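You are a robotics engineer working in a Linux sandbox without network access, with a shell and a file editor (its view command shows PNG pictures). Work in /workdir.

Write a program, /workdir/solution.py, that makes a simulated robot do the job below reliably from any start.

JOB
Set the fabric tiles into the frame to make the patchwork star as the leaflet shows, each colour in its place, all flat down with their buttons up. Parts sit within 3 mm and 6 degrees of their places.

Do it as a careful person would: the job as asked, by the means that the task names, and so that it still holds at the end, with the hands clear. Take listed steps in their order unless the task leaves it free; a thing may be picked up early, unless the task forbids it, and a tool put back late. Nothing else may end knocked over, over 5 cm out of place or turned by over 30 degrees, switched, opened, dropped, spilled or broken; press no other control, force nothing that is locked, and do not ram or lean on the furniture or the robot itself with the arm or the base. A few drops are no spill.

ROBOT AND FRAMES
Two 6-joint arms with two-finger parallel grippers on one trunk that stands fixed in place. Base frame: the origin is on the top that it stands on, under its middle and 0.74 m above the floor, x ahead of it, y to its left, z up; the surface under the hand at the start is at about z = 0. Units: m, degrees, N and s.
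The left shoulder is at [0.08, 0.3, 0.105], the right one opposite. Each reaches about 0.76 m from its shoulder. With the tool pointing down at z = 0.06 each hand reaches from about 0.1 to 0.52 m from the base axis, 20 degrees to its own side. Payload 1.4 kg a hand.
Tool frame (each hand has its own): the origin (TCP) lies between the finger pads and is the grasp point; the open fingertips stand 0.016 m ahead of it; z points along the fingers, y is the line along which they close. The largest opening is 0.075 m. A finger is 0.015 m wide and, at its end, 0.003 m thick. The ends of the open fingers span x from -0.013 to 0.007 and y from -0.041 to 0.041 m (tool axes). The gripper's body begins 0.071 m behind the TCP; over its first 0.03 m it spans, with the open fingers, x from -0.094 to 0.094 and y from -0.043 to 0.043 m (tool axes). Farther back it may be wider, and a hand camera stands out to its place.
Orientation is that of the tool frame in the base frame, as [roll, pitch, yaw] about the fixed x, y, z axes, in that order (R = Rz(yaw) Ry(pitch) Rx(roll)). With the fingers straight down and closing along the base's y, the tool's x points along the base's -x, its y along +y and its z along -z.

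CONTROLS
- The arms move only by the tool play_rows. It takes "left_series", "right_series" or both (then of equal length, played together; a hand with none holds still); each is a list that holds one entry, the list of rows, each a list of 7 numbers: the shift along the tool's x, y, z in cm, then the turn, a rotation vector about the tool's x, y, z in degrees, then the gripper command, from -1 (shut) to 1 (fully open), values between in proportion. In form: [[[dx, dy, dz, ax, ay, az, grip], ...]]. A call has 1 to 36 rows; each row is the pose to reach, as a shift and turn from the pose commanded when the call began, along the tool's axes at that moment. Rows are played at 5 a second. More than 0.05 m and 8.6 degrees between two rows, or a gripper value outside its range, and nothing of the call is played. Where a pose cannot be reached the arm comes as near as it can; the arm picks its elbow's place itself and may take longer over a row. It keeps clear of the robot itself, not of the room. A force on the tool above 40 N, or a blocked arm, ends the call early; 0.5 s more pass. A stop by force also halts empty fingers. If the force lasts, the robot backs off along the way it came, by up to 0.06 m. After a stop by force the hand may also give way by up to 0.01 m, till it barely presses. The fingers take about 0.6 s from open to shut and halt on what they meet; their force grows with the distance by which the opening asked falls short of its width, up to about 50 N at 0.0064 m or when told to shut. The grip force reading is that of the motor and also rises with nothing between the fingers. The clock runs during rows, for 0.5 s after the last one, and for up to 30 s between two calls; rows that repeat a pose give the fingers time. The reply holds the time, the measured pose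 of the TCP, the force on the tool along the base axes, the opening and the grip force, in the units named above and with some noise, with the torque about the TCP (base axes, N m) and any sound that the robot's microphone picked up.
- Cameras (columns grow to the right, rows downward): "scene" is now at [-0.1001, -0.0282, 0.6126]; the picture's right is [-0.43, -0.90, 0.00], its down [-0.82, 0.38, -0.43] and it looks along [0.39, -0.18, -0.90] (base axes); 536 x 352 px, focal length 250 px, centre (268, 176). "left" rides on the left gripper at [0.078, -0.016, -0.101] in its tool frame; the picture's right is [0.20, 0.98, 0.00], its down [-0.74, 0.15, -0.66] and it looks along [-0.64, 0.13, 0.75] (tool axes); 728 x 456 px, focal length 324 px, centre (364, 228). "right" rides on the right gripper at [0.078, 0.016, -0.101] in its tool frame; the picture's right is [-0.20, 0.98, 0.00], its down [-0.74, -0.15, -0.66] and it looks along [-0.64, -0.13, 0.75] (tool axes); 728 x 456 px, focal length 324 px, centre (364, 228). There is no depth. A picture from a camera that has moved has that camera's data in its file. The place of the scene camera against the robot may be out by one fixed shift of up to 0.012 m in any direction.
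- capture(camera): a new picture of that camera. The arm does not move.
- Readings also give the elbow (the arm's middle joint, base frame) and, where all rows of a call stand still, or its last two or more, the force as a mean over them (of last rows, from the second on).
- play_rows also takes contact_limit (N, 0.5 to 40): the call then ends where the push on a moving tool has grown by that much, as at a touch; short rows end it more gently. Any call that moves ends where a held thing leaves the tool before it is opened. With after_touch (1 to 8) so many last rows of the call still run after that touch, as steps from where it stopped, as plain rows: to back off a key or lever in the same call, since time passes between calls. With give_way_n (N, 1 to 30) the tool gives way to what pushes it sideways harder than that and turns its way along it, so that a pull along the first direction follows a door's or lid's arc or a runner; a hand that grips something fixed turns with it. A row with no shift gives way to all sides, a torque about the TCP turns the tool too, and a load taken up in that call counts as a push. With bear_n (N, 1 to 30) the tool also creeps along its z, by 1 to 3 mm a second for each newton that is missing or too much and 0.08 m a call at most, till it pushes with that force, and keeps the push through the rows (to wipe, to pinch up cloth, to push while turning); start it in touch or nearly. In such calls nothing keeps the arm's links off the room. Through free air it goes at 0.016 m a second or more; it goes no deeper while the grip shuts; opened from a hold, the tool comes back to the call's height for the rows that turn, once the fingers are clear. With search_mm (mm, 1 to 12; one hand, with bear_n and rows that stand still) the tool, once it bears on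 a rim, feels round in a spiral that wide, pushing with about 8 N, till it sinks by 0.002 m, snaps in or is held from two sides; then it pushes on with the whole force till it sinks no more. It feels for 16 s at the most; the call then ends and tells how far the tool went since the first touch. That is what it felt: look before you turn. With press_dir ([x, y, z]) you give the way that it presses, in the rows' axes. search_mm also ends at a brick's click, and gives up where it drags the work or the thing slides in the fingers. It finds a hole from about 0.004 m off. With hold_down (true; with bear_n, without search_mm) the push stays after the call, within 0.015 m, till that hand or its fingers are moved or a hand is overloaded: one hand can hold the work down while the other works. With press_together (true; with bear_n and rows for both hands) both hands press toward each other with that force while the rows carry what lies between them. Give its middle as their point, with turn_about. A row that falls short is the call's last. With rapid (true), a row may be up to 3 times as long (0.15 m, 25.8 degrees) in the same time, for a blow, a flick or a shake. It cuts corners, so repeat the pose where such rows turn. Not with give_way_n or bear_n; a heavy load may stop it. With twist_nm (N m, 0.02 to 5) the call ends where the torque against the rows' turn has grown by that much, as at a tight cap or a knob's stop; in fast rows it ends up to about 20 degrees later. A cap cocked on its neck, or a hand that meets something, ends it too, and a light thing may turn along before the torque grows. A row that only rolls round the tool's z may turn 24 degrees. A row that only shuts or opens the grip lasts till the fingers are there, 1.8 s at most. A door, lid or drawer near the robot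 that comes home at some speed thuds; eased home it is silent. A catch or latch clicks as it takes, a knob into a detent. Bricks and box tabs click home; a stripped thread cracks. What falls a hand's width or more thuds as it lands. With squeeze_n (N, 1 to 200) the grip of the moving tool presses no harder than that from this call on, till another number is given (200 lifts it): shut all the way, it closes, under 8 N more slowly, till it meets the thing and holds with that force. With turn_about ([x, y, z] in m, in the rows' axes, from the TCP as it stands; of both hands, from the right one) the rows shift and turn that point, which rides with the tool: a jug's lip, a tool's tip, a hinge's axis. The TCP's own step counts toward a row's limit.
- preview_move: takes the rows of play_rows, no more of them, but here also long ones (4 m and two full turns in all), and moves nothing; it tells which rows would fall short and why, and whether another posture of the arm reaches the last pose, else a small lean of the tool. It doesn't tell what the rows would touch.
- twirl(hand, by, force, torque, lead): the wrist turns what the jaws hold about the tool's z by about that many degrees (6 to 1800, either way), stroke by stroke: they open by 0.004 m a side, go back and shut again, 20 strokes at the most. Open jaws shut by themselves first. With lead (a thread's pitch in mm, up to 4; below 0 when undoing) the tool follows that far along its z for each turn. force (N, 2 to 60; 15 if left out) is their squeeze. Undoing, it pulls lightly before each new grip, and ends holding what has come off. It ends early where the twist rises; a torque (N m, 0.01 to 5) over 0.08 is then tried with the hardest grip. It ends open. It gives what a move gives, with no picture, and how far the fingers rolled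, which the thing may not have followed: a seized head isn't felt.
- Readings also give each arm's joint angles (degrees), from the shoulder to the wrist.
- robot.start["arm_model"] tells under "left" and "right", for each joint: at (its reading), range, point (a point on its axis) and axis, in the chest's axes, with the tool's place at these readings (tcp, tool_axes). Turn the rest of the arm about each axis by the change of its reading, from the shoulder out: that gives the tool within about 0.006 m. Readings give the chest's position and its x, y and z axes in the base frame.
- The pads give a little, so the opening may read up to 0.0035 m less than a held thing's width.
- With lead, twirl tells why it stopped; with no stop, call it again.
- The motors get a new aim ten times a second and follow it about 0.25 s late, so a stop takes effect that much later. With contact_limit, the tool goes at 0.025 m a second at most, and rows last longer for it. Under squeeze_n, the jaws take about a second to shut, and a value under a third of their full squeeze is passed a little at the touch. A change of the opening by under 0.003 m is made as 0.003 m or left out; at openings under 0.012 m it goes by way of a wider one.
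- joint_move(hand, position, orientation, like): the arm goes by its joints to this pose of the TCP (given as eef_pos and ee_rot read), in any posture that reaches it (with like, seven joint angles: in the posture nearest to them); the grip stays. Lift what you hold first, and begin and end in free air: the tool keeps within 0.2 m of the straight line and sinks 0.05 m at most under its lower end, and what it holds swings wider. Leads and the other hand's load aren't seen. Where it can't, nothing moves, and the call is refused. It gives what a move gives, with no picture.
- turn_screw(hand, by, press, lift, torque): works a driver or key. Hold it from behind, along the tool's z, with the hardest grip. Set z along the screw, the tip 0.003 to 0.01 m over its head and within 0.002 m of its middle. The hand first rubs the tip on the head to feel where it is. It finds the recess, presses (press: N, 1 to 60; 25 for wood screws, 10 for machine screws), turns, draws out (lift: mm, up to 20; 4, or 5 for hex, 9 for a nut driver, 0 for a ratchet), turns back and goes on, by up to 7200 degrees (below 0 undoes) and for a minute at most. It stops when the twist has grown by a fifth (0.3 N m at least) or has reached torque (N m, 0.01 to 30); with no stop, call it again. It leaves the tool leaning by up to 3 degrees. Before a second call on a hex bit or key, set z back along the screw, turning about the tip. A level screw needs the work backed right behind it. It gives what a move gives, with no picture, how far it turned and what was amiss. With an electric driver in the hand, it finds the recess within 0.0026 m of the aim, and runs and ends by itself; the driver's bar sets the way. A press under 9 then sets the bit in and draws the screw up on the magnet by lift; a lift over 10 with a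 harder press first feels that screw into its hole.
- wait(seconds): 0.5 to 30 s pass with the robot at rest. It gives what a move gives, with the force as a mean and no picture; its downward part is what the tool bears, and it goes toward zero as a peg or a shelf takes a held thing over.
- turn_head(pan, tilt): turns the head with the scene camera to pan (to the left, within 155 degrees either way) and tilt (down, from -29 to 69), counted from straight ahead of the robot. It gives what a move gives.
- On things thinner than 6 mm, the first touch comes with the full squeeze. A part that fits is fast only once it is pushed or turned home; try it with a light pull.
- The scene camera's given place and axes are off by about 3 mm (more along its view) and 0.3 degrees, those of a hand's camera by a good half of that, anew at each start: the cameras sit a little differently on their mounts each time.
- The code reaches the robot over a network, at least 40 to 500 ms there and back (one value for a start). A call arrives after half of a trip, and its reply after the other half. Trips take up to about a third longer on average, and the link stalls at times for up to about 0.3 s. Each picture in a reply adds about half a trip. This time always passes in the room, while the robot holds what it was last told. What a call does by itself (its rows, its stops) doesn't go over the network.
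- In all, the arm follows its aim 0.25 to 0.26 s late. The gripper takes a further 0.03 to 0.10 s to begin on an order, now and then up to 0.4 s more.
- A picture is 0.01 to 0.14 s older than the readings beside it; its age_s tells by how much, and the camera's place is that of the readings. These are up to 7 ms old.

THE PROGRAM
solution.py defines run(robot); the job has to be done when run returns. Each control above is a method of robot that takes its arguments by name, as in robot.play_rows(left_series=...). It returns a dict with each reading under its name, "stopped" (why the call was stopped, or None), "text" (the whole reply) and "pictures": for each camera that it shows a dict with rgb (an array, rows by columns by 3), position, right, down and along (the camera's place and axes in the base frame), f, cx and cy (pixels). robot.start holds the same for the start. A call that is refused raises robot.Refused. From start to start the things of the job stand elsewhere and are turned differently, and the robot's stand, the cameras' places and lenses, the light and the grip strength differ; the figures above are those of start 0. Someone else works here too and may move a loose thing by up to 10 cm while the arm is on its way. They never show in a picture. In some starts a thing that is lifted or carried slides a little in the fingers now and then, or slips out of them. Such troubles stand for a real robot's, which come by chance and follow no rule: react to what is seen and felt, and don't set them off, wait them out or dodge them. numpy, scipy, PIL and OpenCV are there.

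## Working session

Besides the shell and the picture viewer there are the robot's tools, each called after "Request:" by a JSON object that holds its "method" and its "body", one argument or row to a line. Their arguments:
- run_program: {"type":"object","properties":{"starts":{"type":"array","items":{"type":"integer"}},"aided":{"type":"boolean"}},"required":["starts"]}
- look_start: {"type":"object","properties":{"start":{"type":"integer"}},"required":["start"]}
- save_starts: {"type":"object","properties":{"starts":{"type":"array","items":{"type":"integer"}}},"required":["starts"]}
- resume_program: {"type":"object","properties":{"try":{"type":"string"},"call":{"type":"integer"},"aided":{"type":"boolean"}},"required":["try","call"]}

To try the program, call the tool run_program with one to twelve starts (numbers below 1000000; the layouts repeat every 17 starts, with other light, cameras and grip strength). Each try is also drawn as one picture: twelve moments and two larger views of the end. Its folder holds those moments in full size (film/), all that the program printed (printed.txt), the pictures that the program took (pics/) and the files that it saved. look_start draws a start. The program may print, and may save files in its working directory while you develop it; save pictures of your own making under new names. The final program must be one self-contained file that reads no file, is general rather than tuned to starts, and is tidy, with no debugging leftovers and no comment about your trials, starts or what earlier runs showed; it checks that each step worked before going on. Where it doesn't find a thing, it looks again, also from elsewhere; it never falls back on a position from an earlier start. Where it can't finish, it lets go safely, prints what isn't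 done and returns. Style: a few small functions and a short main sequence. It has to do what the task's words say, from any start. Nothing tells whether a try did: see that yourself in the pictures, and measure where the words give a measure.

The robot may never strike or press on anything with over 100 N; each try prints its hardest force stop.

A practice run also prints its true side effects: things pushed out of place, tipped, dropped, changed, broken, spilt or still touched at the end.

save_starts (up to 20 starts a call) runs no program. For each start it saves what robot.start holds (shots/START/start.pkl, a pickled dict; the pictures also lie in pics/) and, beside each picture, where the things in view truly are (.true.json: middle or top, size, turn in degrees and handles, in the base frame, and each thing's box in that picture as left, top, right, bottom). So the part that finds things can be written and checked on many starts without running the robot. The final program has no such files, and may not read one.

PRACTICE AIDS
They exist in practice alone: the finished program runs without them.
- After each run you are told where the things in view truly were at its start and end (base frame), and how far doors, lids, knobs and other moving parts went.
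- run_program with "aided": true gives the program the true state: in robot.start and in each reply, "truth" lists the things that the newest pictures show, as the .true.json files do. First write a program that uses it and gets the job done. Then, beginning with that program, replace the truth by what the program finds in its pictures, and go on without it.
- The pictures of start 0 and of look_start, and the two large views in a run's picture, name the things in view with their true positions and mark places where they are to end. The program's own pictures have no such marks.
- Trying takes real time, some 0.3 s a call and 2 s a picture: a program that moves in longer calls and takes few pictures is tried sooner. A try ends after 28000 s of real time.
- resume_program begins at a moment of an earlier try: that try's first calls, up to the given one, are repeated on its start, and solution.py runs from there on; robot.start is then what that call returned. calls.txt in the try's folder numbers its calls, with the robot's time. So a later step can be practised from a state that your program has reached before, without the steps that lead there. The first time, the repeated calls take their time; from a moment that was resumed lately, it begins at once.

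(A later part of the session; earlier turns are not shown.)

```bash
cd /workdir && sed -n 1,520p solution.py
```

```text
"""Sets the fabric tiles into the frame to make the patchwork star of the leaflet."""
from contextlib import suppress
from copy import copy, deepcopy
from functools import cached_property, partial
from itertools import chain, islice

import cv2
import numpy as np
from numpy.linalg import inv, norm
from scipy.spatial.transform import Rotation

DEG = np.pi / 180
UP = np.array([0.0, 0.0, 1.0])


class Trouble(Exception):
    """A step didn't work."""


# ---------------------------------------------------------------- poses

def rot(axis, angle):
    i, j = {"x": (1, 2), "y": (2, 0), "z": (0, 1)}[axis]
    R = np.zeros(np.shape(angle) + (3, 3))
    R[..., i, i] = R[..., j, j] = np.cos(angle)
    R[..., i, j], R[..., j, i], R[..., 3 - i - j, 3 - i - j] = -np.sin(angle), np.sin(angle), 1
    return R


def pose(R=np.eye(3), p=(0, 0, 0)):
    T = np.zeros((R[..., 0] + p).shape[:-1] + (4, 4))
    T[..., :3, :3], T[..., :3, 3], T[..., 3, 3] = R, p, 1
    return T


def apply(T, points):
    """The points as one pose, or each of many, carries them."""
    return np.asarray(points) @ T[..., :3, :3].swapaxes(-1, -2) + (T[:3, 3] if T.ndim == 2 else T[..., None, :3, 3])


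def shifted(T, by):
    return pose(T[..., :3, :3], T[..., :3, 3] + by)


def from_twist(v):
    return pose(Rotation.from_rotvec(v[..., 3:]).as_matrix(), v[..., :3])


def twist(T):
    """The shift and the rotation vector of a pose."""
    return np.r_[T[:3, 3], Rotation.from_matrix(T[:3, :3]).as_rotvec()]


def unit(v):
    return v / (norm(v, axis=-1, keepdims=True) + 1e-12)


def tilt(T):
    return np.arccos(np.clip(T[..., 2, 2], -1, 1))


def jacobian(function, x, steps):
    """The pose function(x) and how it changes, in its own axes, along each of the steps."""
    T = function(x)
    changes = inv(T) @ np.array([function(x + 1e-6 * step) for step in steps])
    return T, changes[:, [0, 1, 2, 2, 0, 1], [3, 3, 3, 1, 2, 0]].T / 1e-6


# ---------------------------------------------------------------- the arms' geometry
# Joints: azimuth, shoulder, elbow, wrist pitch, wrist yaw, roll. side is 1 (left) or -1 (right).

FINGERS_DOWN = np.diag([-1.0, 1.0, -1.0])
WRIST_TO_TCP = np.array([0.044, 0.0, 0.1663])
JOINT_RANGE = np.array([[-145, -85, -68, -176, -86, -117], [145, 115, 84.5, -2.5, 86, 117]]) * DEG
JOINT_MARGIN = np.array([3, 3, 3, 2.5, 3, 7]) * DEG


def arm_foot(side):
    return np.array([0.06, 0.3 * side, 0.0])


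def arm_chain(side, q):
    """The places of foot, shoulder, elbow, forearm's end and wrist."""
    s, c = np.sin(np.cumsum(q[1:4])), np.cos(np.cumsum(q[1:4]))
    out = np.cumsum([0, 0.02, 0.264 * s[0], 0.245 * c[1] + 0.06 * s[1], -0.074 * s[2]])
    up = np.cumsum([0, 0.105, 0.264 * c[0], 0.06 * c[1] - 0.245 * s[1], -0.074 * c[2]])
    return arm_foot(side) + np.array([out * np.cos(q[0]), out * np.sin(q[0]), up]).T


def forward(side, q):
    R = rot("z", q[0]) @ rot("y", q[1] + q[2] + q[3]) @ rot("x", q[4]) @ rot("z", q[5]) @ FINGERS_DOWN
    return pose(R, arm_chain(side, q)[-1] + R @ WRIST_TO_TCP)


def inverse(side, T):
    """The joint angles for one tool pose or many, whether in range or not."""
    x, y, z = np.moveaxis(T[..., :3, 3] - T[..., :3, :3] @ WRIST_TO_TCP - arm_foot(side), -1, 0)
    M = rot("z", -np.arctan2(y, x)) @ T[..., :3, :3] @ FINGERS_DOWN
    pitch = np.arctan2(M[..., 0, 2], M[..., 2, 2])
    out, up = np.hypot(x, y) - 0.02 + 0.074 * np.sin(pitch), z - 0.105 + 0.074 * np.cos(pitch)
    a, b = 0.264, np.hypot(0.245, 0.06)
    d = np.clip(np.hypot(out, up), 0.02, a + b - 1e-6)
    shoulder = np.arctan2(out, up) - np.arccos((a * a + d * d - b * b) / (2 * a * d))
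    elbow = np.pi - np.arccos((a * a + b * b - d * d) / (2 * a * b)) - np.arctan2(0.245, 0.06)
    return np.stack([np.arctan2(y, x), shoulder, elbow, pitch - shoulder - elbow,
                     np.arcsin(np.clip(-M[..., 1, 2], -1, 1)), np.arctan2(M[..., 1, 0], M[..., 1, 1])], -1)


def in_range(q):
    return ((q > JOINT_RANGE[0] + JOINT_MARGIN) & (q < JOINT_RANGE[1] - JOINT_MARGIN)).all(-1)


def read_joints(name, side, reply):
    """The joint angles that best agree with both the joints' and the tool's readings."""
    a = reply[name + "_joint angles"]
    q = np.array([-side * a[0], a[1], a[3] - 90, a[4] - 90, side * (a[5] - 90), side * a[6]]) * DEG
    turn = Rotation.from_euler("xyz", reply[name + "_ee_rot"], degrees=True).as_matrix()
    T, J = jacobian(lambda x: forward(side, x), q, np.eye(6))
    weights = np.array([4.0, 4.0, 4.0, 0.7, 0.7, 0.7]) ** 2
    miss = twist(inv(T) @ pose(turn, reply[name + "_eef_pos"]))
    return q + np.linalg.solve(J.T * weights @ J + np.eye(6), J.T * weights @ miss)


FINGER = np.array([[0.005, 0, 0.016], [-0.003, 0, 0.016], [0.005, 0.003, 0.016], [-0.003, 0.003, 0.016],
                   [0.003, 0.009, -0.004], [-0.016, 0, 0.0], [-0.043, 0, -0.025], [-0.07, 0, -0.05],
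                   [-0.065, 0.03, -0.066], [0.0, 0, -0.055], [0.0, 0.023, -0.055], [-0.03, 0.026, -0.071],
                   [-0.03, 0, -0.071]])
PALM = np.array([[x, y, z] for x in (-0.09, -0.022) for y in (-0.046, 0.046) for z in (-0.1, -0.064)])


def gripper_solids(tool, gap):
    finger = FINGER + [0, gap / 2, 0]
    return [apply(tool, part) for part in (finger, finger * [1, -1, 1], PALM)]


# ---------------------------------------------------------------- pictures

class View:
    """A picture, the pose and colour balance of its camera, and which of its pixels the robot doesn't hide."""

    def __init__(self, picture, camera, balance):
        self.rgb, self.balance = picture["rgb"].astype(np.float32), balance
        self.camera, self.focal = camera, picture["f"]
        self.centre = np.array([picture["cx"], picture["cy"]]) - 0.5
        self.clear = np.zeros(self.rgb.shape[:2], np.float32)
        self.clear[3:-3, 3:-3] = 1

    def without(self, solids, margin):
        """The view with these solids, and so many pixels round them, left out."""
        view = copy(self)
        view.clear = self.clear.copy()
        for solid in solids:
            if apply(inv(self.camera), solid)[:, 2].max() > 0.02:
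                hull = cv2.convexHull(np.clip(self.project(solid), -9000, 9000).round().astype(np.int32))
                cv2.fillConvexPoly(view.clear, hull, 0)
                cv2.polylines(view.clear, [hull], True, 0, 2 * margin + 1)
        return view

    def project(self, points):
        local = apply(inv(self.camera), points)
        return local[..., :2] / np.maximum(local[..., 2:], 0.005) * self.focal + self.centre

    def on_plane(self, pixels, height):
        xy = (np.asarray(pixels) - self.centre) / self.focal
        rays = np.concatenate([xy, np.ones_like(xy[..., :1])], -1) @ self.camera[:3, :3].T
        return self.camera[:3, 3] + rays * (height - self.camera[2, 3]) / np.minimum(rays[..., 2:], -0.01)

    def scale(self, points):
        """Pixels per metre at the points."""
        return self.focal / np.maximum(apply(inv(self.camera), points)[..., 2], 0.005)

    @cached_property
    def brightness(self):
        return cv2.GaussianBlur(self.rgb @ np.float32([0.5, 0.4, 0.1]), (0, 0), 0.7)

    @cached_property
    def colours(self):
        return colour_maps(self)


def camera_pose(picture):
    axes = np.c_[picture["right"], picture["down"], picture["along"]]
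    return pose(Rotation.from_matrix(axes).as_matrix(), picture["position"])


def sample(image, pixels):
    """The image's values at an array of pixels of shape (rows, columns, 2)."""
    return cv2.remap(image, pixels.astype(np.float32), None, cv2.INTER_LINEAR)


def peaks(response, offsets):
    """Where each row of the response is highest, between samples, and how high."""
    rows, j = np.arange(len(response)), response[:, 1:-1].argmax(1) + 1
    before, top, after = response[rows, j - 1], response[rows, j], response[rows, j + 1]
    part = np.clip(0.5 * (after - before) / np.maximum(2 * top - before - after, 1e-6), -1, 1)
    return offsets[j] + part * (offsets[1] - offsets[0]), top * (top >= np.maximum(before, after))


def fit_edges(view, measure, start, prior, spread, reaches):
    """Fits a pose to the edges that measure(pose, reach) finds, held to a prior pose.

    Gives the pose, the information that the edges hold on it, and which of them fit."""
    T, stiffness = start, inv(spread)
    for reach in reaches:
        points, normals, found, weights = measure(T, reach)
        if len(points) < 8:
            return T, np.zeros((6, 6)), np.zeros(1, bool)
        for _ in range(3):
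            misses = [((view.project(apply(T @ from_twist(step), points)) - found) * normals).sum(1)
                      for step in np.vstack([np.zeros(6), 1e-6 * np.eye(6)])]
            miss, slopes = misses[0], (np.array(misses[1:]) - misses[0]) / 1e-6
            trusted = slopes * weights / (1 + (miss / (0.3 * reach)) ** 2)
            information = trusted @ slopes.T
            pull = trusted @ miss + stiffness @ twist(inv(prior) @ T)
            T = T @ from_twist(-np.linalg.solve(information + stiffness, pull))
    return T, information, (abs(miss) < 1.3) & (weights > 0)


def search(score, trials, spread, rounds=12):
    """Breeds the vector with the best score(vectors, step) from first trials, in ever smaller steps."""
    random = np.random.default_rng(0)
    for step in 0.78 ** np.arange(rounds):
        best = trials[np.argsort(-score(trials, step))[:int(8 + 40 * step)]]
        changes = random.multivariate_normal(0 * trials[0], spread, 240, check_valid="ignore")
        trials = np.vstack([best, random.choice(best, len(changes)) + step * changes])
    return best[0]


# ---------------------------------------------------------------- colours
# A hue is (log red/blue, log green^2/(red*blue)), evened out for brightness: shadows hardly change it.
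# Each surface has the two ends of its range of hues, and how far it strays from that range.

HUES = {"red": (0.48, -0.22, 1.1, -0.8, 0.08), "teal": (-0.4, 0.5, -0.9, 1.0, 0.13),
        "yellow": (1.15, 0.62, 1.8, 1.1, 0.10), "cream": (0.26, 0.075, 0.32, 0.09, 0.04),
        "blue": (-0.2, -0.07, -0.67, -0.16, 0.065), "wood": (0.52, 0.14, 0.82, 0.14, 0.05),
        "board": (0.02, 0.004, 0.1, 0.014, 0.04), "floor": (0.29, -0.025, 0.42, -0.025, 0.035)}


def hue_of(rgb):
    red, green, blue = np.moveaxis(np.log(rgb + 3), -1, 0)
    red = np.where(rgb[..., 0] > 248, np.maximum(red, 1.6 * green - 0.6 * blue), red)
    hue = np.stack([red - blue, 2 * green - red - blue], -1) * (0.65 + np.maximum(rgb[..., 1:2], 80) / 430)
    hue[..., 0] -= np.interp(rgb[..., 1], [45, 100, 140, 190], [0.11, 0.04, 0.035, 0])
    return hue


def hue_miss(hue, name):
    """The way from a surface's range of hues to each hue."""
    a, b = np.reshape(np.float32(HUES[name][:4]), (2, 2))
    return hue - a - np.clip((hue - a) @ (b - a) / ((b - a) @ (b - a)), 0, 1)[..., None] * (b - a)


class Balance:
    """A camera's colour cast: how far the hues of the boards, the table and the frame's floor lie from their usual ones."""

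    BINS = np.arange(-0.3, 0.301, 0.005)

    def __init__(self):
        self.votes = np.zeros((len(self.BINS) - 1,) * 2)

    def cast(self, view):
        """The cast that best explains this view and all before it."""
        pixels = np.mgrid[0:view.rgb.shape[1]:5, 0:view.rgb.shape[0]:5].T
        spots, rgb = view.on_plane(pixels, 0), view.rgb[::5, ::5]
        useful = (view.clear[::5, ::5] > 0) & (abs(spots[..., 0] - 0.26) < 0.26) & (rgb.min(-1) > 35) & (rgb.max(-1) < 245)
        misses = (hue_of(rgb[useful])[:, None] - [[0.07, 0.01], [0.58, 0.14], [0.34, -0.02]]).reshape(-1, 2)
        self.votes += np.histogram2d(*misses.T, self.BINS)[0]
        votes = cv2.GaussianBlur(self.votes, (0, 0), 10, borderType=cv2.BORDER_CONSTANT)
        return np.float32(self.BINS[np.argwhere(votes == votes.max())[0]] + 0.0025)


def colour_maps(view):
    """For each surface, how likely each pixel shows it."""
    rgb = cv2.GaussianBlur(view.rgb, (0, 0), 0.8)
    hue, grain = hue_of(rgb) - view.balance.cast(view), 1.5 / (rgb.min(-1) + 3)
    odds = {name: (1 + (hue_miss(hue, name) ** 2).sum(-1) / (6 * (stray ** 2 + grain ** 2))) ** -4
            for name, (*_, stray) in HUES.items()}
    total = sum(odds.values()) + 1e-4
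    return {name: value / total for name, value in odds.items()}


# ---------------------------------------------------------------- tiles
# A tile's origin lies on its underside, under the button.

CELL = 0.046
FRAME_HALF = 0.105
FRAME_FLOOR = 0.010
THICKNESS = 0.012
HEIGHT = 0.024
INRADIUS = 1 - 0.5 ** 0.5


class Prism:
    """A convex prism whose sides face the given ways (degrees), all at one distance from its axis."""

    def __init__(self, ways, distance, heights, roundings):
        sides = np.array([rot("z", way * DEG)[:, 0] for way in ways])
        before = np.roll(sides, 1, 0)
        ring = distance * (sides + before) / (1 + (sides * before).sum(1, keepdims=True))
        low, high = ring + heights[0] * UP, ring + heights[1] * UP
        self.corners = np.vstack([low, high])
        self.planes = np.c_[np.vstack([sides, UP, -UP]), [distance] * len(sides) + [heights[1], -heights[0]]]
        faces, edges = [high, low[::-1]], []
        for k, side in enumerate(before):
            faces.append(np.array([low[k - 1], low[k], high[k], high[k - 1]]))
            edges += [(low[k - 1], low[k], side, -UP, roundings[0]), (high[k - 1], high[k], UP, side, roundings[1]),
                      (low[k] + 0.002 * UP, high[k] - 0.003 * UP, side, sides[k], 0)]
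        self.edges = np.array([np.r_[point, one, other, rounding] for a, b, one, other, rounding in edges
                               for point in midpoints(a, b, 0.004)])
        self.patches = np.vstack([patches(face, 0.002 + distance / 9) for face in faces])

    def hides(self, points, eye):
        """Which points it hides from the eye, or nearly so."""
        ahead = points[:, None] + unit(eye - points)[:, None] * np.arange(0.003, 0.05, 0.0015)[:, None]
        return (ahead @ self.planes[:, :3].T < self.planes[:, 3] + 0.0012).all(2).any(1)


def midpoints(a, b, spacing):
    count = max(round(norm(b - a) / spacing), 1)
    return a + (b - a) * (np.arange(count)[:, None] + 0.5) / count


def patches(face, spacing):
    """Small patches that cover a face: their middles, and their normals times their areas."""
    middle, rows = face.mean(0), []
    for a, b in zip(face - middle, np.roll(face, -1, 0) - middle):
        count = int(norm(np.cross(a, b)) / 2 / spacing ** 2) + 2
        k = np.arange(count)[:, None] + 0.5
        points = middle + np.sqrt(k / count) * (a + (b - a) * (0.618 * k % 1))
        rows += [np.r_[point, np.cross(a, b) / 2 / count] for point in points]
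    return rows


BUTTON = Prism(np.arange(0, 360, 18), 0.007, (0.014, HEIGHT), (0.001, 0.0015))


class Shape(Prism):
    """The padded body of a tile, 2 mm smaller all round than its cell."""

    def __init__(self, ways, cells):
        super().__init__(ways, cells * CELL - 0.002, (0, THICKNESS), (0.002, 0.003))
        self.turns = pose(rot("z", np.array(ways if len(ways) == 4 else [0]) * DEG))
        self.hull = np.vstack([self.corners, BUTTON.corners[20::4]])
        self.radius = norm(self.corners[:, :2], axis=1).max()
        self.middle = self.corners.mean(0)
        self.plateau = self.corners[len(ways):] - 0.001 * UP
        self.top = self.patches[self.patches[:, 5] > 0, :3]
        self.tipped = np.array([rot("y", angle * DEG) @ rot("z", -way * DEG) for way in ways for angle in (88, 112, 155)])
        self.edges = self.edges[norm(self.edges[:, :2], axis=1) < self.radius - 0.004]


SQUARE, TRIANGLE = (0, 90, 180, 270), (45, 180, 270)
SHAPES = {"red": Shape(SQUARE, 1), "teal": Shape(TRIANGLE, INRADIUS), "yellow": Shape(TRIANGLE, INRADIUS),
          "cream": Shape(TRIANGLE, INRADIUS * 2 ** 0.5), "blue": Shape(SQUARE, 0.5)}


def star_pattern():
    """Each colour's places in the frame, in the order of the leaflet's steps."""
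    near, far = 1 - INRADIUS, 1 + INRADIUS
    first = {"red": (0, 0, 0), "teal": (far, near, -90), "yellow": (far, -near, 0),
             "cream": (1 + 2 * INRADIUS, 0, -45), "blue": (1.5, 1.5, 0)}
    return {colour: [quarter @ pose(rot("z", turn * DEG), (x * CELL, y * CELL, FRAME_FLOOR))
                     for quarter in SHAPES["red"].turns[:4 if x else 1]]
            for colour, (x, y, turn) in first.items()}


PLACES = star_pattern()


# ---------------------------------------------------------------- seeing a tile

def visible_edges(view, T, prism, other):
    """Points on a prism's edges, their outward normals in the picture, whether each is a crease
    rather than part of the outline, and how far upward the face inside of it looks."""
    corner, one, two, rounding = np.split(prism.edges, [3, 6, 9], 1)
    eye, up = apply(inv(T), view.camera[:3, 3]), T[2, :3]
    sight = unit(eye - corner)
    facing = np.array([(one * sight).sum(1), (two * sight).sum(1)])
    crease = (facing.min(0) > 0.25) & (abs((one - two) @ up) > 0.5) & (rounding[:, 0] > 0)
    outline = (facing.min(0) < 0) & (facing.max(0) >= 0)
    first = np.where(crease, one @ up > two @ up, facing[0] > facing[1])[:, None]
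    inner, outer = np.where(first, one, two), np.where(first, two, one)
    along = unit(np.cross(inner, outer))
    bulge = unit(np.where(crease[:, None], 0.25 * inner + outer, np.cross(along, sight)))
    points = corner + rounding * (bulge - one - two)
    pixels = view.project(apply(T, points))
    step = unit(view.project(apply(T, points + 1e-3 * along)) - pixels)
    seen = (crease | outline) & (abs((along * sight).sum(1)) < 0.85) & ~other.hides(points, eye)
    seen &= sample(view.clear, pixels[None])[0] > 0.99
    return points[seen], np.c_[-step[:, 1], step[:, 0]][seen], crease[seen], (inner @ up)[seen]


def colour_step(strips, by_shade):
    """For strips of colours that run outward, how far each sample is like the inside."""
    inside, outside = strips[:, 1:5].mean(1), strips[:, -5:-1].mean(1)
    step, shade = inside - outside, unit(inside + outside)
    step = np.where(by_shade[:, None], shade, step - 0.85 * shade * (step * shade).sum(1, keepdims=True))
    return (strips * unit(step)[:, None]).sum(2)


def tile_edges(view, colour, T, reach):
    parts = visible_edges(view, T, SHAPES[colour], BUTTON), visible_edges(view, T, BUTTON, SHAPES[colour])
    points, normals, crease, upward = map(np.concatenate, zip(*parts))
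    if not len(points):
        return points, normals, normals, crease
    pixels, on_button = view.project(apply(T, points)), np.arange(len(points)) >= len(parts[0][0])
    offsets = np.arange(-reach - 1.5, reach + 1.6, 0.5)
    at = pixels[:, None] + normals[:, None] * offsets[:, None]
    aside = normals[:, None, ::-1] * [1, -1] * np.where(on_button, 0.8, 1.6)[:, None, None]

    def strips(image):
        return np.mean([sample(image, at + k * aside) for k in range(-2, 3)], 0)

    inside = np.where(on_button[:, None], strips(view.colours["wood"]), strips(view.colours[colour]))
    if reach > 3:
        shift, strength = peaks(inside[:, :-6] - inside[:, 6:], offsets[3:-3])
        weights = (strength > 0.25) * np.where(upward > 0.4, 1, 0.15) * ~crease
    else:
        likeness = colour_step(strips(view.rgb), crease)
        shift, strength = peaks(likeness[:, :-4] - likeness[:, 4:], offsets[2:-2])
        weights = (strength > 3) * np.where(upward > 0.4, inside[:, :4].mean(1) > 0.3, 0.4) * np.where(crease, 0.3, 1)
    return points, normals, pixels + normals * shift[:, None], weights


def tile_evidence(view, colour):
    """A function that tells, for many poses, how many pixels a tile there would explain."""
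    own, other, odd = (cv2.GaussianBlur(image * view.clear, (0, 0), 1.5) for image in
                       (view.colours[colour], 1 - view.colours[colour], view.colours[colour] + (1 - view.colours["wood"]) / 2))
    middles, areas = np.split(SHAPES[colour].patches.astype(np.float32), 2, 1)
    middles = np.vstack([middles, np.float32([0, 0, 0.019])])
    ring = rot("z", np.arange(8) * np.pi / 4)[:, 0, :2] * 0.005

    def evidence(poses):
        local = (inv(view.camera) @ poses).astype(np.float32)
        points, normals = apply(local, middles), areas @ local[:, :3, :3].swapaxes(1, 2)
        scale = view.focal / np.maximum(points[..., 2:], 0.02)
        pixels = points[..., :2] * scale + view.centre.astype(np.float32)
        body, button = pixels[:, :-1], pixels[:, -1:]
        in_front = np.clip(1 - 3 * (unit(points[:, -1]) * local[:, :3, 2]).sum(1), 0, 1)
        hidden = in_front[:, None] * np.clip(2.5 - norm((body - button) / scale[:, -1:], axis=2) / 0.004, 0, 1)
        sizes = np.maximum(-np.einsum("npi,npi->np", points[:, :-1], normals), 0) * scale[:, :-1, 0] ** 3 / view.focal
        lit = np.clip(poses[:, 2, :3] @ unit(areas).T, 0.15, 0.8)
        total = (sizes * (1 - hidden) * (sample(own, body) - lit * sample(other, body))).sum(1)
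        amiss = sample(odd, button + ring * scale[:, -1:]).mean(1)
        return total - in_front * amiss * np.pi * (0.008 * scale[:, -1, 0]) ** 2

    return evidence


def spread_of(across, height, lean, turn):
    return np.diag([across, across, height, lean * DEG, lean * DEG, turn * DEG]) ** 2


class Tile:
    """A tile fitted to a view near a prior pose: its pose, how uncertain that is, and how well it fits."""

    def __init__(self, view, colour, prior, spread):
        sight = np.r_[unit(apply(inv(prior), view.camera[:3, 3])), 0, 0, 0]
        across, evidence = np.eye(6) - 0.9 * np.outer(sight, sight), tile_evidence(view, colour)
        loose = across @ inv(inv(spread) + inv(spread_of(0.004, 0.004, 3, 6))) @ across

        def score(twists, step):
            return evidence(prior @ from_twist(twists)) - 8 * (twists @ inv(loose) * twists).sum(1)

        start = prior @ from_twist(search(score, np.zeros((1, 6)), loose, 7))
        nearer = start @ pose(p=0.002 * unit(sight[:3] * [1, 1, 0]))
        trials = [fit_edges(view, partial(tile_edges, view, colour), T, prior, spread, reaches)
                  for T, reaches in ((start, (8, 5, 3, 3)), (start, (3, 3, 3)), (nearer, (3, 3, 3)))]
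        self.pose, information, fits = max(trials, key=lambda trial: trial[2].mean())
        self.colour, self.shape, self.spread = colour, SHAPES[colour], inv(0.3 * information + inv(spread))
        face = self.shape.patches[:, 5].clip(0).sum() * view.scale(self.pose[:3, 3]) ** 2
        self.share, self.cover = fits.mean(), evidence(self.pose[None])[0] / face
        self.support = (fits.sum() - 0.5 * (~fits).sum()) * max(self.cover, 0)
        self.seen = self.cover > 0.1 or self.share > 0.6 and self.cover > -0.1
        self.level, self.tipped = tilt(self.pose) < 5 * DEG, tilt(self.pose) > 55 * DEG

    @property
    def resting(self):
        """The pose, without a tilt that is too small to be believed."""
        T = self.pose
        return pose(rot("z", np.arctan2(T[1, 0], T[0, 0])), T[:3, 3] + THICKNESS * (T[:3, 2] - UP)) if self.level else T

    def distance_to(self, place):
        """How far its farthest corner lies from where it would in a place."""
        corners = self.shape.hull
        return norm(apply(inv(place) @ self.pose @ self.shape.turns, corners) - corners, axis=2).max(1).min()

    def lies_at(self, place):
        return self.distance_to(place) < 0.004

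    def refit(self, view):
        return Tile(view, self.colour, self.pose, self.spread + spread_of(0.0012, 0.0008, 0.5, 0.5))


FLAT = np.eye(3)[None]
SLOPING = rot("y", 22 * DEG) @ rot("z", np.arange(8) * 45 * DEG)


def find_tile(views, colour, point, ground, rests):
    """The tile near a point that best explains the views, if it rests in about one of the given ways."""
    shape, found = SHAPES[colour], []
    turns = (rot("z", np.arange(0, 360, 12) * DEG)[:, None] @ rests).reshape(-1, 3, 3)
    places = point - turns @ shape.middle
    places[:, 2] = ground - (turns[:, 2] @ shape.hull.T).min(1)
    poses, evidences = pose(turns, places), [tile_evidence(view, colour) for view in views]
    for step in (0.009, 0.005, 0.003, 0.0015):
        trials = shifted(poses[:, None], step * np.mgrid[-1:2, -1:2, 0:1].reshape(3, -1).T)
        scores = sum(evidence(trials.reshape(-1, 4, 4)) for evidence in evidences).reshape(len(poses), -1)
        poses = trials[np.arange(len(poses)), scores.argmax(1)][np.argsort(-scores.max(1))[:15 + len(poses) // 2]]
    while len(poses) and len(found) < 2 + len(rests):
        tiles = [Tile(views[0], colour, poses[0], spread_of(0.005, 0.005, 3 if rests is FLAT else 9, 9))]
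        for view in views[1:]:
            tiles.append(tiles[-1].refit(view))
        tiles[-1].support, tiles[-1].share = np.mean([(tile.support, tile.share) for tile in tiles], 0)
        found.append(tiles[-1])
        alike = np.einsum("nij,kij->nk", poses[:, :3, :3], (poses[0] @ shape.turns)[:, :3, :3]).max(1)
        poses = poses[alike < 1 + 2 * np.cos(25 * DEG)]
    return max(found, key=lambda tile: tile.support)
```

```bash
cd /workdir && sed -n 520,1010p solution.py
```

```text
# ---------------------------------------------------------------- seeing the table

GRID_STEP = 0.003
GRID = np.moveaxis(np.mgrid[-0.03:0.62:GRID_STEP, -0.8:0.8:GRID_STEP, 0.017:0.018], 0, -1)[:, :, 0]


def from_above(view, *names):
    """How likely each point of the table's grid is seen to show one of these surfaces."""
    return sample(sum(view.colours[name] for name in names) * view.clear, view.project(GRID))


def tile_spots(view, colour):
    """The places where a tile of this colour seems to lie, each with how much it does so."""
    size, seen = SHAPES[colour].planes[0, 3] / GRID_STEP, from_above(view, colour)
    if colour == "cream":
        seen *= np.clip((sample(view.brightness, view.project(GRID)) - 60) / 30, 0, 1)
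    blobs = cv2.GaussianBlur(seen, (0, 0), 0.6 * size) - cv2.GaussianBlur(seen, (0, 0), 2.5 * size)
    tops = (blobs > 0.25) & (blobs == cv2.dilate(blobs, np.ones((2 * int(size) + 3,) * 2)))
    return list(zip(blobs[tops], GRID[tops]))


def frame_spots(view):
    """Yields the x, y and turn of what looks like the frame's wooden rim round its floor, the likeliest first."""
    inside, wood = from_above(view, "floor", *SHAPES), from_above(view, "wood")
    square, yaws, matches = np.moveaxis(np.mgrid[-50:51, -50:51], 0, -1) * GRID_STEP, np.arange(-45, 45, 2) * DEG, []
    for yaw in yaws:
        reach = abs(square @ rot("z", yaw)[:2, :2]).max(-1)
        bands = (reach > 0.07) & (reach < 0.09), (reach > 0.092) & (reach < FRAME_HALF)
        matches.append(np.prod([cv2.filter2D(image, -1, band / band.sum(), borderType=cv2.BORDER_CONSTANT)
                                for image, band in zip((inside, wood), bands)], 0).ravel())
    match, spots = np.max(matches, 0), GRID.reshape(-1, 3)[:, :2]
    while match.max() > 0.25:
        k = match.argmax()
        yield *spots[k], yaws[np.argmax(matches, 0)[k]]
        match[norm(spots - spots[k], axis=1) < 0.14] = 0


# ---------------------------------------------------------------- seeing the frame

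RIB_TOP, RIM_TOP = 0.0152, 0.0172
RIB, RIM_INSIDE, RIM_OUTSIDE = range(3)


def frame_lines():
    """Points along the ribs' crests and the rim's edges, the way across each, and its kind."""
    lines = [((CELL, -0.085, RIB_TOP), (CELL, 0.085, RIB_TOP), RIB, 40),
             ((CELL + 0.008, 0.008, RIB_TOP), (CELL + 0.037, 0.037, RIB_TOP), RIB, 10),
             ((CELL + 0.037, -0.037, RIB_TOP), (CELL + 0.008, -0.008, RIB_TOP), RIB, 10),
             ((0.09075, -0.085, RIM_TOP), (0.09075, 0.085, RIM_TOP), RIM_INSIDE, 30),
             ((FRAME_HALF, -0.1, RIM_TOP), (FRAME_HALF, 0.1, RIM_TOP), RIM_OUTSIDE, 30)]
    rows = [np.r_[R @ point, R @ unit(np.cross(np.subtract(b, a), UP)), kind]
            for R in (rot("z", k * np.pi / 2) for k in range(4))
            for a, b, kind, count in lines for point in np.linspace(a, b, count)]
    rows = np.array(rows)
    return rows[:, :3], rows[:, 3:6], rows[:, 6]


FRAME_POINTS, FRAME_ACROSS, FRAME_KINDS = frame_lines()


def frame_edges(view, T, reach):
    points, across = apply(T, FRAME_POINTS), FRAME_ACROSS @ T[:3, :3].T
    pixels = view.project(points)
    along = unit(view.project(points + 1e-3 * np.cross(across, T[:3, 2])) - pixels)
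    normals = np.c_[along[:, 1], -along[:, 0]]
    offsets = np.arange(-reach, reach + 0.1, 0.5)

    def slope(aside):
        at = pixels[:, None] + normals[:, None] * (offsets + aside[:, None])[..., None]
        return sample(view.brightness, at + normals[:, None] / 2) - sample(view.brightness, at - normals[:, None] / 2)

    half_rib = 0.0014 * view.scale(points) * (FRAME_KINDS == RIB)
    rise, fall = slope(-half_rib), -slope(half_rib)
    ridge = np.where(np.minimum(rise, fall) > 0, 2 * rise * fall / (abs(rise + fall) + 1e-6), 0)
    shift, strength = peaks(np.where((FRAME_KINDS == RIB)[:, None], ridge, rise), offsets)
    faces_away = ((view.camera[:3, 3] - points) * across).sum(1) < -0.003
    seen = (sample(view.clear, pixels[None])[0] > 0.99) & (faces_away | (FRAME_KINDS != RIM_OUTSIDE))
    found = pixels + normals * shift[:, None]
    return FRAME_POINTS[seen], normals[seen], found[seen], 1.0 * (strength[seen] > 2.5)


def seated_edges(view, T, reach, colour, place):
    """The edges of a tile that lies in the frame, as far as they stand above its ribs."""
    points, normals, found, weights = tile_edges(view, colour, T @ place, reach)
    above = points[:, 2] > THICKNESS - 0.0015
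    return apply(place, points[above]), normals[above], found[above], 0.1 * weights[above]


def search_frame(view, seated, prior, spread):
    """The frame's rough pose, from its ribs and the colours of the tiles in it."""
    ridges = cv2.morphologyEx(np.log(view.brightness + 10), cv2.MORPH_TOPHAT, np.ones((13, 13)))
    layers = [(np.clip(ridges, 0, 0.6), FRAME_POINTS[FRAME_KINDS == RIB][::2])]
    for colour in dict(seated):
        tops = [apply(place, SHAPES[colour].top[::3]) for its, place in seated if its == colour]
        layers.append((0.3 * view.colours[colour], np.vstack(tops)))

    def score(twists, step):
        blur, poses, total = 1.5 + 4.5 * step, prior @ from_twist(twists), 0
        for image, points in layers:
            image = cv2.GaussianBlur(image * view.clear, (0, 0), blur) - cv2.blur(image * view.clear, (int(10 * blur),) * 2)
            total = total + sample(image, view.project(apply(poses, points))).sum(1)
        return total

    trials = np.random.default_rng(1).multivariate_normal(np.zeros(6), spread, 5000, check_valid="ignore")
    return prior @ from_twist(search(score, trials, 0.5 ** 2 * spread))


def fit_frame(view, seated, prior, spread):
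    """The frame's pose in a view. seated lists the colours and places of the tiles in it."""
    start = search_frame(view, seated, prior, spread) if np.trace(spread[:3, :3]) > 0.003 ** 2 else prior
    bare = view.without([apply(start @ place, SHAPES[colour].plateau) for colour, place in seated], 1)

    def edges(T, reach):
        parts = [frame_edges(bare, T, reach)] + [seated_edges(view, T, reach, *tile) for tile in seated]
        return map(np.concatenate, zip(*parts))

    return fit_edges(view, edges, start, prior, spread, (8, 5, 3, 2))


def agreement(view, T, filled):
    """How much of a frame in this pose shows the colours that it should."""
    right, seen = 0, 1
    for colour, places in PLACES.items():
        for k, place in enumerate(places):
            full = (colour, k) in filled
            pixels = view.project(apply(T @ place, SHAPES[colour].top * [0.9, 0.9, full]))[None]
            clear = sample(view.clear, pixels)
            right += (clear * sample(view.colours[colour if full else "floor"], pixels)).sum()
            seen += clear.sum()
    return right / seen


# ---------------------------------------------------------------- calibration

class Calibration:
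    """A Kalman filter on each arm's errors (joint zeros, sag, camera mount) and the frame's place."""

    ARM_SPREAD = np.r_[[2.5 * DEG] * 6, 0.3 * DEG, 0.4 * DEG, 0.007, 0.007, 0.0011, 0.0011, 0.0018, [0.15 * DEG] * 3]
    SAG = np.array([0.25 * DEG, 0.5 * DEG, -0.02, -0.015])
    BACKLASH = np.array([0.18, 0.06, 0.0, 0.06, 0.09, 0.05]) * DEG
    PLAY = np.diag([0.0005] * 3 + [0.15 * DEG] * 3) ** 2
    PART = {1: slice(3, 19), -1: slice(19, 35)}

    def __init__(self):
        self.state, self.gauged, self.guesses, self.table_middle = np.zeros(35), set(), [], None
        self.spread = np.diag(np.r_[np.ones(3), self.ARM_SPREAD, self.ARM_SPREAD] ** 2)
        self.confirm()

    def confirm(self):
        self.confirmed = deepcopy((self.state, self.spread, self.gauged))

    def guess_frame(self, x, y, yaw):
        """Goes back to what was last confirmed, since a move of the frame may have been taken for an arm's error.
        Where the frame stood before any move marks the table's middle."""
        self.guesses.append(y)
        self.table_middle = next(first for first in self.guesses if abs(first - y) < 0.13)
        self.state, self.spread, self.gauged = deepcopy(self.confirmed)
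        self.state[:3] = x, y, yaw + np.pi / 2 * round((self.state[2] - yaw) / (np.pi / 2))
        self.spread[:3], self.spread[:, :3] = 0, 0
        self.spread[:3, :3] = np.diag([0.01, 0.01, 2.5 * DEG]) ** 2

    def frame(self, state=None):
        x, y, yaw = (self.state if state is None else state)[:3]
        return pose(rot("z", yaw), (x, y, 0))

    def joint_errors(self, side, q, state=None):
        own = (self.state if state is None else state)[self.PART[side]]
        angles = q.copy()
        angles[..., 1:4] = np.cumsum(q[..., 1:4], -1) + [0, np.pi / 2, 0]
        return own[:6] + np.r_[0, self.SAG + own[6:10], 0] * np.sin(angles)

    def tool(self, arm, state=None):
        slack = self.BACKLASH * np.clip((arm.aim - arm.q) / (0.2 * DEG), -1, 1)
        return forward(arm.side, arm.q + self.joint_errors(arm.side, arm.q, state) - slack)

    def camera(self, arm, state=None):
        own = (self.state if state is None else state)[self.PART[arm.side]]
        return self.tool(arm, state) @ arm.mount @ from_twist(own[10:])

    def frame_from(self, arm, state):
        return jacobian(lambda x: inv(self.camera(arm, x)) @ self.frame(x), state, np.eye(len(state)))

    def match(self, arm, view, filled, doubt):
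        """Fits the frame to a view, allowing that the arm's errors have changed by this share of their spread."""
        drift = np.r_[0.0002, 0.0002, 0.1 * DEG, 0.02 * self.ARM_SPREAD, 0.02 * self.ARM_SPREAD]
        drift[self.PART[arm.side]] += doubt * self.ARM_SPREAD
        P, seated = self.spread + np.diag(drift ** 2), [(colour, PLACES[colour][k]) for colour, k in sorted(filled)]
        expected, J = self.frame_from(arm, self.state)
        T, information, fits = fit_frame(view, seated, view.camera @ expected, J @ P @ J.T + self.PLAY)
        return fits.mean() - 0.15 * doubt, T, information, P

    def update(self, arm, view, filled):
        """Learns from the frame in a hand's view. Gives the frame's pose in the camera's axes, or None."""
        matches = [self.match(arm, view, filled, 0)]
        if matches[0][0] < 0.58:
            matches.append(self.match(arm, view, filled, 0.25))
        share, T, information, P = max(matches, key=lambda match: match[0])
        if share < 0.58 and share * agreement(view, T, filled) < 0.22:
            return None
        seen, state = inv(view.camera) @ T, self.state
        noise = inv(information + np.eye(6)) + self.PLAY
        for _ in range(3):
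            expected, J = self.frame_from(arm, state)
            gain = P @ J.T @ inv(J @ P @ J.T + noise)
            state = self.state + gain @ (twist(inv(expected) @ seen) + J @ (state - self.state))
        P = P - gain @ J @ P
        self.state, self.spread = state, (P + P.T) / 2
        return seen

    def touched(self, arm, seen, fingertips):
        """Learns where the camera sits on the hand from fingertips that rest on the floor of the frame as seen."""
        def height(state):
            return apply(inv(self.camera(arm, state) @ seen) @ self.tool(arm, state), fingertips)[:, 2].min()

        slopes = np.array([height(self.state + 1e-6 * step) - height(self.state) for step in np.eye(35)]) / 1e-6
        gain = self.spread @ slopes / (slopes @ self.spread @ slopes + 0.0003 ** 2)
        miss = FRAME_FLOOR - height(self.state)
        if abs(miss) > 0.005:
            raise Trouble("the fingertips don't rest on the frame's floor")
        self.state, self.spread = self.state + gain * miss, self.spread - np.outer(gain, slopes @ self.spread)
        self.gauged.add(arm.side)


# ---------------------------------------------------------------- moving an arm

OPEN = 0.023
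TRAVEL_HEIGHT = 0.06
PARKED = np.array([15, -15, 35, -20, 0, 0]) * DEG
MIDWAY = np.array([0, 12, 8, -20, 0, 0]) * DEG
RUN_UP = np.array([0.8, 0.8, 1.3, 2, 2, 2]) * DEG
LEEWAY = np.array([[5, 0, 0], [0, 5, -8], [-5, 0, -8], [0, -5, -8]]) * 1e-3

# Balls round the left hand's camera, palm and wrist, in the tool's axes; the right hand mirrors them.
HAND_BALLS = np.array([[0.088, -0.02, -0.108, 0.028], [-0.005, 0.03, -0.085, 0.018], [-0.005, -0.03, -0.085, 0.018],
                       [-0.06, 0.022, -0.09, 0.035], [-0.06, -0.022, -0.09, 0.035], [-0.044, 0.0, -0.17, 0.05]])
WRIST_MOTOR = np.array([0, 0, 0, 0, 0, 0.035])


def friction(q):
    """How far each joint trails its aim."""
    return np.array([0.38, 0.6 + 1.05 * np.sin(max(q[1], -0.2)), 0.7, 0.48, 0.5, 0.5]) * DEG


def straight(start, end, step):
    """The poses along a straight way, after its start."""
    change = twist(inv(start) @ end)
    count = int((norm(change[:3]) + 0.1 * norm(change[3:])) / step) + 1
    return list(start @ from_twist(np.linspace(0, 1, count + 1)[1:, None] * change))


def furniture_gap(points, table_middle):
    """How far points lie off the wall, the leaflet and the stack of fabric beside it."""
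    if table_middle is None:
        return np.full(points.shape[:-1], np.inf)
    x, y, z = np.moveaxis(points - [0, table_middle, 0], -1, 0)
    leaflet = np.maximum(0.9 * (0.535 + z / 2 - x), abs(y) - 0.235)
    return np.min([y + 0.59, leaflet, np.max([0.585 - x, y + 0.28, z - 0.115], 0)], 0)


class Arm:
    """One arm: q holds its joints' readings, aim the joint angles that were last commanded,
    and load, while it holds a tile, that tile's colour and its pose in the tool's axes."""

    def __init__(self, robot, name, calibration):
        self.robot, self.name, self.calibration = robot, name, calibration
        self.side = 1 if name == "left" else -1
        self.balls = HAND_BALLS * [1, self.side, 1, 1]
        self.opening, self.load, self.parked, self.tried, self.balance = OPEN, None, False, [], Balance()
        self.read(robot.start)
        self.mount = inv(forward(self.side, self.q)) @ camera_pose(robot.start["pictures"][name])
        self.aim, self.lead = self.q, np.zeros(6)

    def read(self, reply):
        self.q = read_joints(self.name, self.side, reply)
        self.gap, self.posture = reply[self.name + "_finger_gap"], reply[self.name + "_joint angles"]

    def call(self, control, **arguments):
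        try:
            return control(**arguments)
        except self.robot.Refused as refusal:
            raise Trouble(refusal) from None

    @property
    def tool(self):
        return self.calibration.tool(self)

    def solids(self):
        """Boxes round the arm's links and its hand."""
        cube, chain = np.mgrid[-1:2:2, -1:2:2, -1:2:2].reshape(3, -1).T, arm_chain(self.side, self.q)
        links = [np.vstack([a + 0.035 * cube, b + 0.035 * cube]) for a, b in zip(chain, chain[1:])]
        hand = np.vstack([self.underside(), *(ball[:3] + 0.8 * ball[3] * cube for ball in self.balls)])
        return links + [apply(self.tool, hand)]

    def underside(self):
        """The corners of the fingertips and of what they hold, in the tool's axes."""
        held = [apply(self.load[1], SHAPES[self.load[0]].hull)] if self.load else []
        return np.vstack([finger[:4] for finger in gripper_solids(pose(), self.gap)[:2]] + held)

    def joints_for(self, T):
        """What the joints read when the tool truly has this pose, or each of many."""
        q = inverse(self.side, np.asarray(T))
        return q - self.calibration.joint_errors(self.side, q - self.calibration.joint_errors(self.side, q))

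    def room(self, T):
        """How far the hand keeps off the boards, the frame, the robot itself and the furniture."""
        balls, fingers = apply(T, self.balls[:, :3]), np.concatenate(gripper_solids(T, OPEN)[:2], -2)
        x, y, z = np.moveaxis(balls, -1, 0)
        beside_frame = abs(apply(inv(self.calibration.frame()), balls)[..., :2]).max(-1) - FRAME_HALF
        hand_gaps = [z - 0.014, np.maximum(z - 0.034, beside_frame), np.hypot(x + z / 4, y) - 0.05,
                     np.hypot(x - 0.06, y - 0.3 * self.side) - 0.052, self.side * y + 0.2,
                     furniture_gap(balls, self.calibration.table_middle) - WRIST_MOTOR]
        finger_gaps = [(abs(fingers - arm_foot(self.side)) - [0.032, 0.096, 0.06]).max(-1),
                       np.maximum(norm(fingers[..., :2], axis=-1) - 0.05, fingers[..., 2] - 0.06),
                       furniture_gap(fingers, self.calibration.table_middle)]
        return np.minimum((np.min(hand_gaps, 0) - self.balls[:, 3]).min(-1), np.min(finger_gaps, (0, -1)))

    def effort(self, T):
        """How awkward each tool pose is; infinite where the arm can't take it or come to it from above."""
        q, room = self.joints_for(T), self.room(T)
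        possible = in_range(q) & in_range(self.joints_for(shifted(T, 0.025 * UP))) & (room > 0)
        effort = 8 * (np.pi - tilt(T)) ** 2 + (q[..., 1] - 0.4) ** 2 + 0.1 * q[..., 5] ** 2 + 0.04 * q[..., 5] ** 4
        return np.where(possible, effort + 2 * np.exp(-abs(room) / 0.012), np.inf)

    def raised(self, T):
        """The pose at a height safe for travel, leaning and shifted outward as far as the arm needs that."""
        T = shifted(T, max(TRAVEL_HEIGHT - apply(T, self.underside())[:, 2].min(), 0) * UP)
        outward = unit((T[:3, 3] - arm_foot(self.side)) * [1, 1, 0])
        lean, shift = np.mgrid[0:40 * DEG:DEG, 0:0.05:0.01].reshape(2, -1)
        options = pose(Rotation.from_rotvec(np.outer(lean, np.cross(outward, UP))).as_matrix() @ T[:3, :3],
                       T[:3, 3] + np.outer(shift, outward))
        costs = lean + 10 * shift + 30 * np.maximum(0.02 - self.room(options), 0)
        return options[np.where(in_range(self.joints_for(options)), costs, np.inf).argmin()]

    def way_to(self, T):
        """The poses that rise, swing over to a pose where there is room, and come down to it."""
        start, end = self.raised(self.tool), self.raised(T)
        first, last = inverse(self.side, start), inverse(self.side, end)
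        shares = np.linspace(0, 1, int((abs(last - first) / [5, 5, 5, 7, 7, 7]).max() / DEG) + 2)[1:, None]
        direct, ways = first + shares * (last - first), []
        for detour in (0, 0.3, 0.6, 1):
            joints = direct + detour * np.sin(np.pi * shares) * (MIDWAY - direct) * [0, 1, 1, 1, 1, 0]
            way = [self.raised(forward(self.side, q)) for q in joints]
            cramped = np.maximum(0.04 - self.room(np.array(way)), 0) ** 2
            ways.append((cramped.sum() + 0.0002 * detour, way))
            if ways[0][0] == 0:
                break
        return straight(self.tool, start, 0.012) + min(ways, key=lambda way: way[0])[1] + straight(end, T, 0.012)

    def allows(self, T, way):
        """Whether the robot would move to a pose; if a way is given, along it and with leeway for lining up."""
        if way is None:
            aims, final = self.aims_along(self.way_to(T)), []
        else:
            aims, final = self.aims_along(self.way_to(shifted(T, -0.031 * way))), [*self.joints_for(shifted(T, LEEWAY))]
            for short in (shifted(T, -0.025 * way), shifted(T, -0.015 * way)):
                final.append(self.joints_for(short) - self.run_up(short, way) * (RUN_UP + DEG))
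        aims = np.clip(aims[::len(aims) // 29 + 1] + aims[-1:] + final, *JOINT_RANGE)
        return "fall short" not in self.call(self.robot.preview_move, **self.rows(aims))["text"]

    def choose(self, poses, costs, approach=lambda T: None):
        """The number of the cheapest pose that the robot would move to. Those like ones tried before cost more."""
        def like(T):
            return np.exp(-(norm((poses - T) * [1, 1, 1, 15], axis=(1, 2)) / 0.35) ** 2)

        costs = costs + sum(map(like, self.tried)) ** 2
        for _ in range(40):
            k = costs.argmin()
            if np.isinf(costs[k]):
                break
            if self.allows(poses[k], approach(poses[k])):
                self.tried.append(poses[k])
                return k
            costs = costs + 3 * like(poses[k])
        raise Trouble("the arm can't get there")

    def rows(self, aims):
        """The rows that lead through the aims; their turns count on past half a turn."""
        origin, moves = inv(forward(self.side, self.aim)), [np.zeros(6)]
        for aim in aims:
            move = twist(origin @ forward(self.side, aim)) * np.repeat([100, 1 / DEG], 3)
            other_way = move - np.r_[0, 0, 0, 360 * unit(move[3:])]
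            moves.append(min(move, other_way, key=lambda option: norm(option - moves[-1])))
        return {self.name + "_series": [[[*move.tolist(), 2 * self.opening / 0.075 - 1] for move in moves[1:]]]}

    def play(self, aims, **options):
        """Runs through a list of aims, in as many rows and calls as that takes."""
        aims, steps = list(np.clip(aims, *JOINT_RANGE)), []
        for before, aim in zip([self.aim] + aims, aims):
            change = twist(inv(forward(self.side, before)) @ forward(self.side, aim))
            count = int(max(norm(change[:3]) / 0.046, norm(change[3:]) / (8 * DEG))) + 1
            steps += list(np.linspace(before, aim, count + 1)[1:])
        for first in range(0, len(steps), 36):
            reply = self.call(self.robot.play_rows, **self.rows(steps[first:first + 36]), **options)
            self.read(reply)
            self.aim, self.parked = steps[first:first + 36][-1], False
            if reply["stopped"] or "out of reach" in reply["text"]:
                self.aim = self.q
                raise Trouble(reply["stopped"] or "a pose was out of reach")

    def aims_along(self, path):
        """The aims that lead through tool poses, each joint's ahead of it by its friction."""
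        aims, aim, at = [], self.aim, self.joints_for(self.tool)
        for q in self.joints_for(path):
            moving = abs(q - at) > 0.12 * DEG
            aim = np.where(moving, q + np.sign(q - at) * (friction(q) + Calibration.BACKLASH), aim)
            at = np.where(moving, q, at)
            aims.append(aim)
        return aims + [aim]

    def follow(self, path):
        self.play(self.aims_along(path))

    def travel(self, T):
        self.follow(self.way_to(T))

    def park(self):
        """Folds the arm out of the way. The last bit goes by the joints, after which the aim is known exactly."""
        for _ in range(0 if self.parked else 3):
            with suppress(Trouble):
                goal = self.raised(forward(self.side, PARKED * [self.side, 1, 1, 1, 1, 1]))
                self.travel(goal)
                T = forward(self.side, self.joints_for(goal))
                angles = Rotation.from_matrix(T[:3, :3]).as_euler("xyz", degrees=True)
                self.read(self.call(self.robot.joint_move, hand=self.name, position=T[:3, 3].tolist(),
                                    orientation=angles.tolist(), like=self.posture))
                self.aim, self.parked = self.joints_for(goal), True
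                return

    def run_up(self, T, way):
        """The direction in which each joint turns when the tool goes on from a pose along a way."""
        ahead = self.joints_for(shifted(T, 0.01 * way)) - self.joints_for(T)
        return np.sign(ahead + 0.3 * DEG * np.array([1, 1, 1, -1, -1, 1]))

    def align(self, T, way, wanted, within):
        """Brings the tool from about T to the pose that wanted() tells after each look, ready to go on
        along a way. Every try takes the same run-up, so that friction holds each joint back alike."""
        self.travel(shifted(T, -0.008 * way))
        signs = self.run_up(T, way)
        lead = drag = signs * friction(self.q)
        for weight in (0.9, 0.7, 0.5, 0.5, 0.5):
            aim = self.joints_for(T) + lead
            self.play([aim - 2 * drag - signs * RUN_UP] * 2 + [aim - k / 4 * signs * RUN_UP for k in (3, 2, 1, 0, 0)])
            T = wanted()
            self.lead = self.aim - self.joints_for(self.tool)
            lead = lead + weight * (self.lead - lead)
            if norm(twist(inv(self.tool) @ T) * [1, 1, 0.15, 0, 0, 0.04]) < within:
                break
        return T

    def creep(self, start, end):
        """Goes slowly on after an alignment."""
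        self.play(self.joints_for(straight(start, end, 0.0022) + [end]) + self.lead)

    def touch(self, start, way, distance):
        """Creeps on till the tool stays behind its aim because it rests on something,
        which is expected at about this distance. Gives how far it got."""
        give, T = 0.0015 + 0.008 * norm((start[:3, 3] - arm_foot(self.side))[:2]), start
        for goal in distance + give * np.arange(1.7, 7):
            before, T = T, shifted(start, goal * way)
            self.creep(before, T)
            got = (self.tool - start)[:3, 3] @ way
            if got < goal - give:
                return got
        raise Trouble("nothing was felt under the hand")

    def wiggle(self):
        """Circles the soft wrist, which works a pressed tile off a rib and into its cell."""
        phases = np.arange(12)[:, None] * np.pi / 3
        circle = np.sin(phases * [0, 0, 0, 1, 1, 0.75] + [0, 0, 0, 0, np.pi / 2, 0]) * [0, 0, 0, 2.5, 2.5, 3] * DEG
        self.play([*(self.aim + circle), self.aim, self.aim])

    def grip(self, opening):
        """Eases off what the hand presses on, then moves the fingers."""
        self.play([self.q + 0.4 * (self.aim - self.q)])
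        self.opening = opening
        self.play([self.aim] * 2, squeeze_n=20)

    def look(self):
        picture = self.robot.capture(camera=self.name)["pictures"][self.name]
        return View(picture, self.calibration.camera(self), self.balance).without(gripper_solids(self.tool, self.gap), 5)


# ---------------------------------------------------------------- the workbench

class Bench:
    """The arms and what is known of the table: the frame, its filled places, and where loose tiles were seen."""

    def __init__(self, robot):
        self.robot, self.calibration, self.balance = robot, Calibration(), Balance()
        self.arms = [Arm(robot, name, self.calibration) for name in ("left", "right")]
```

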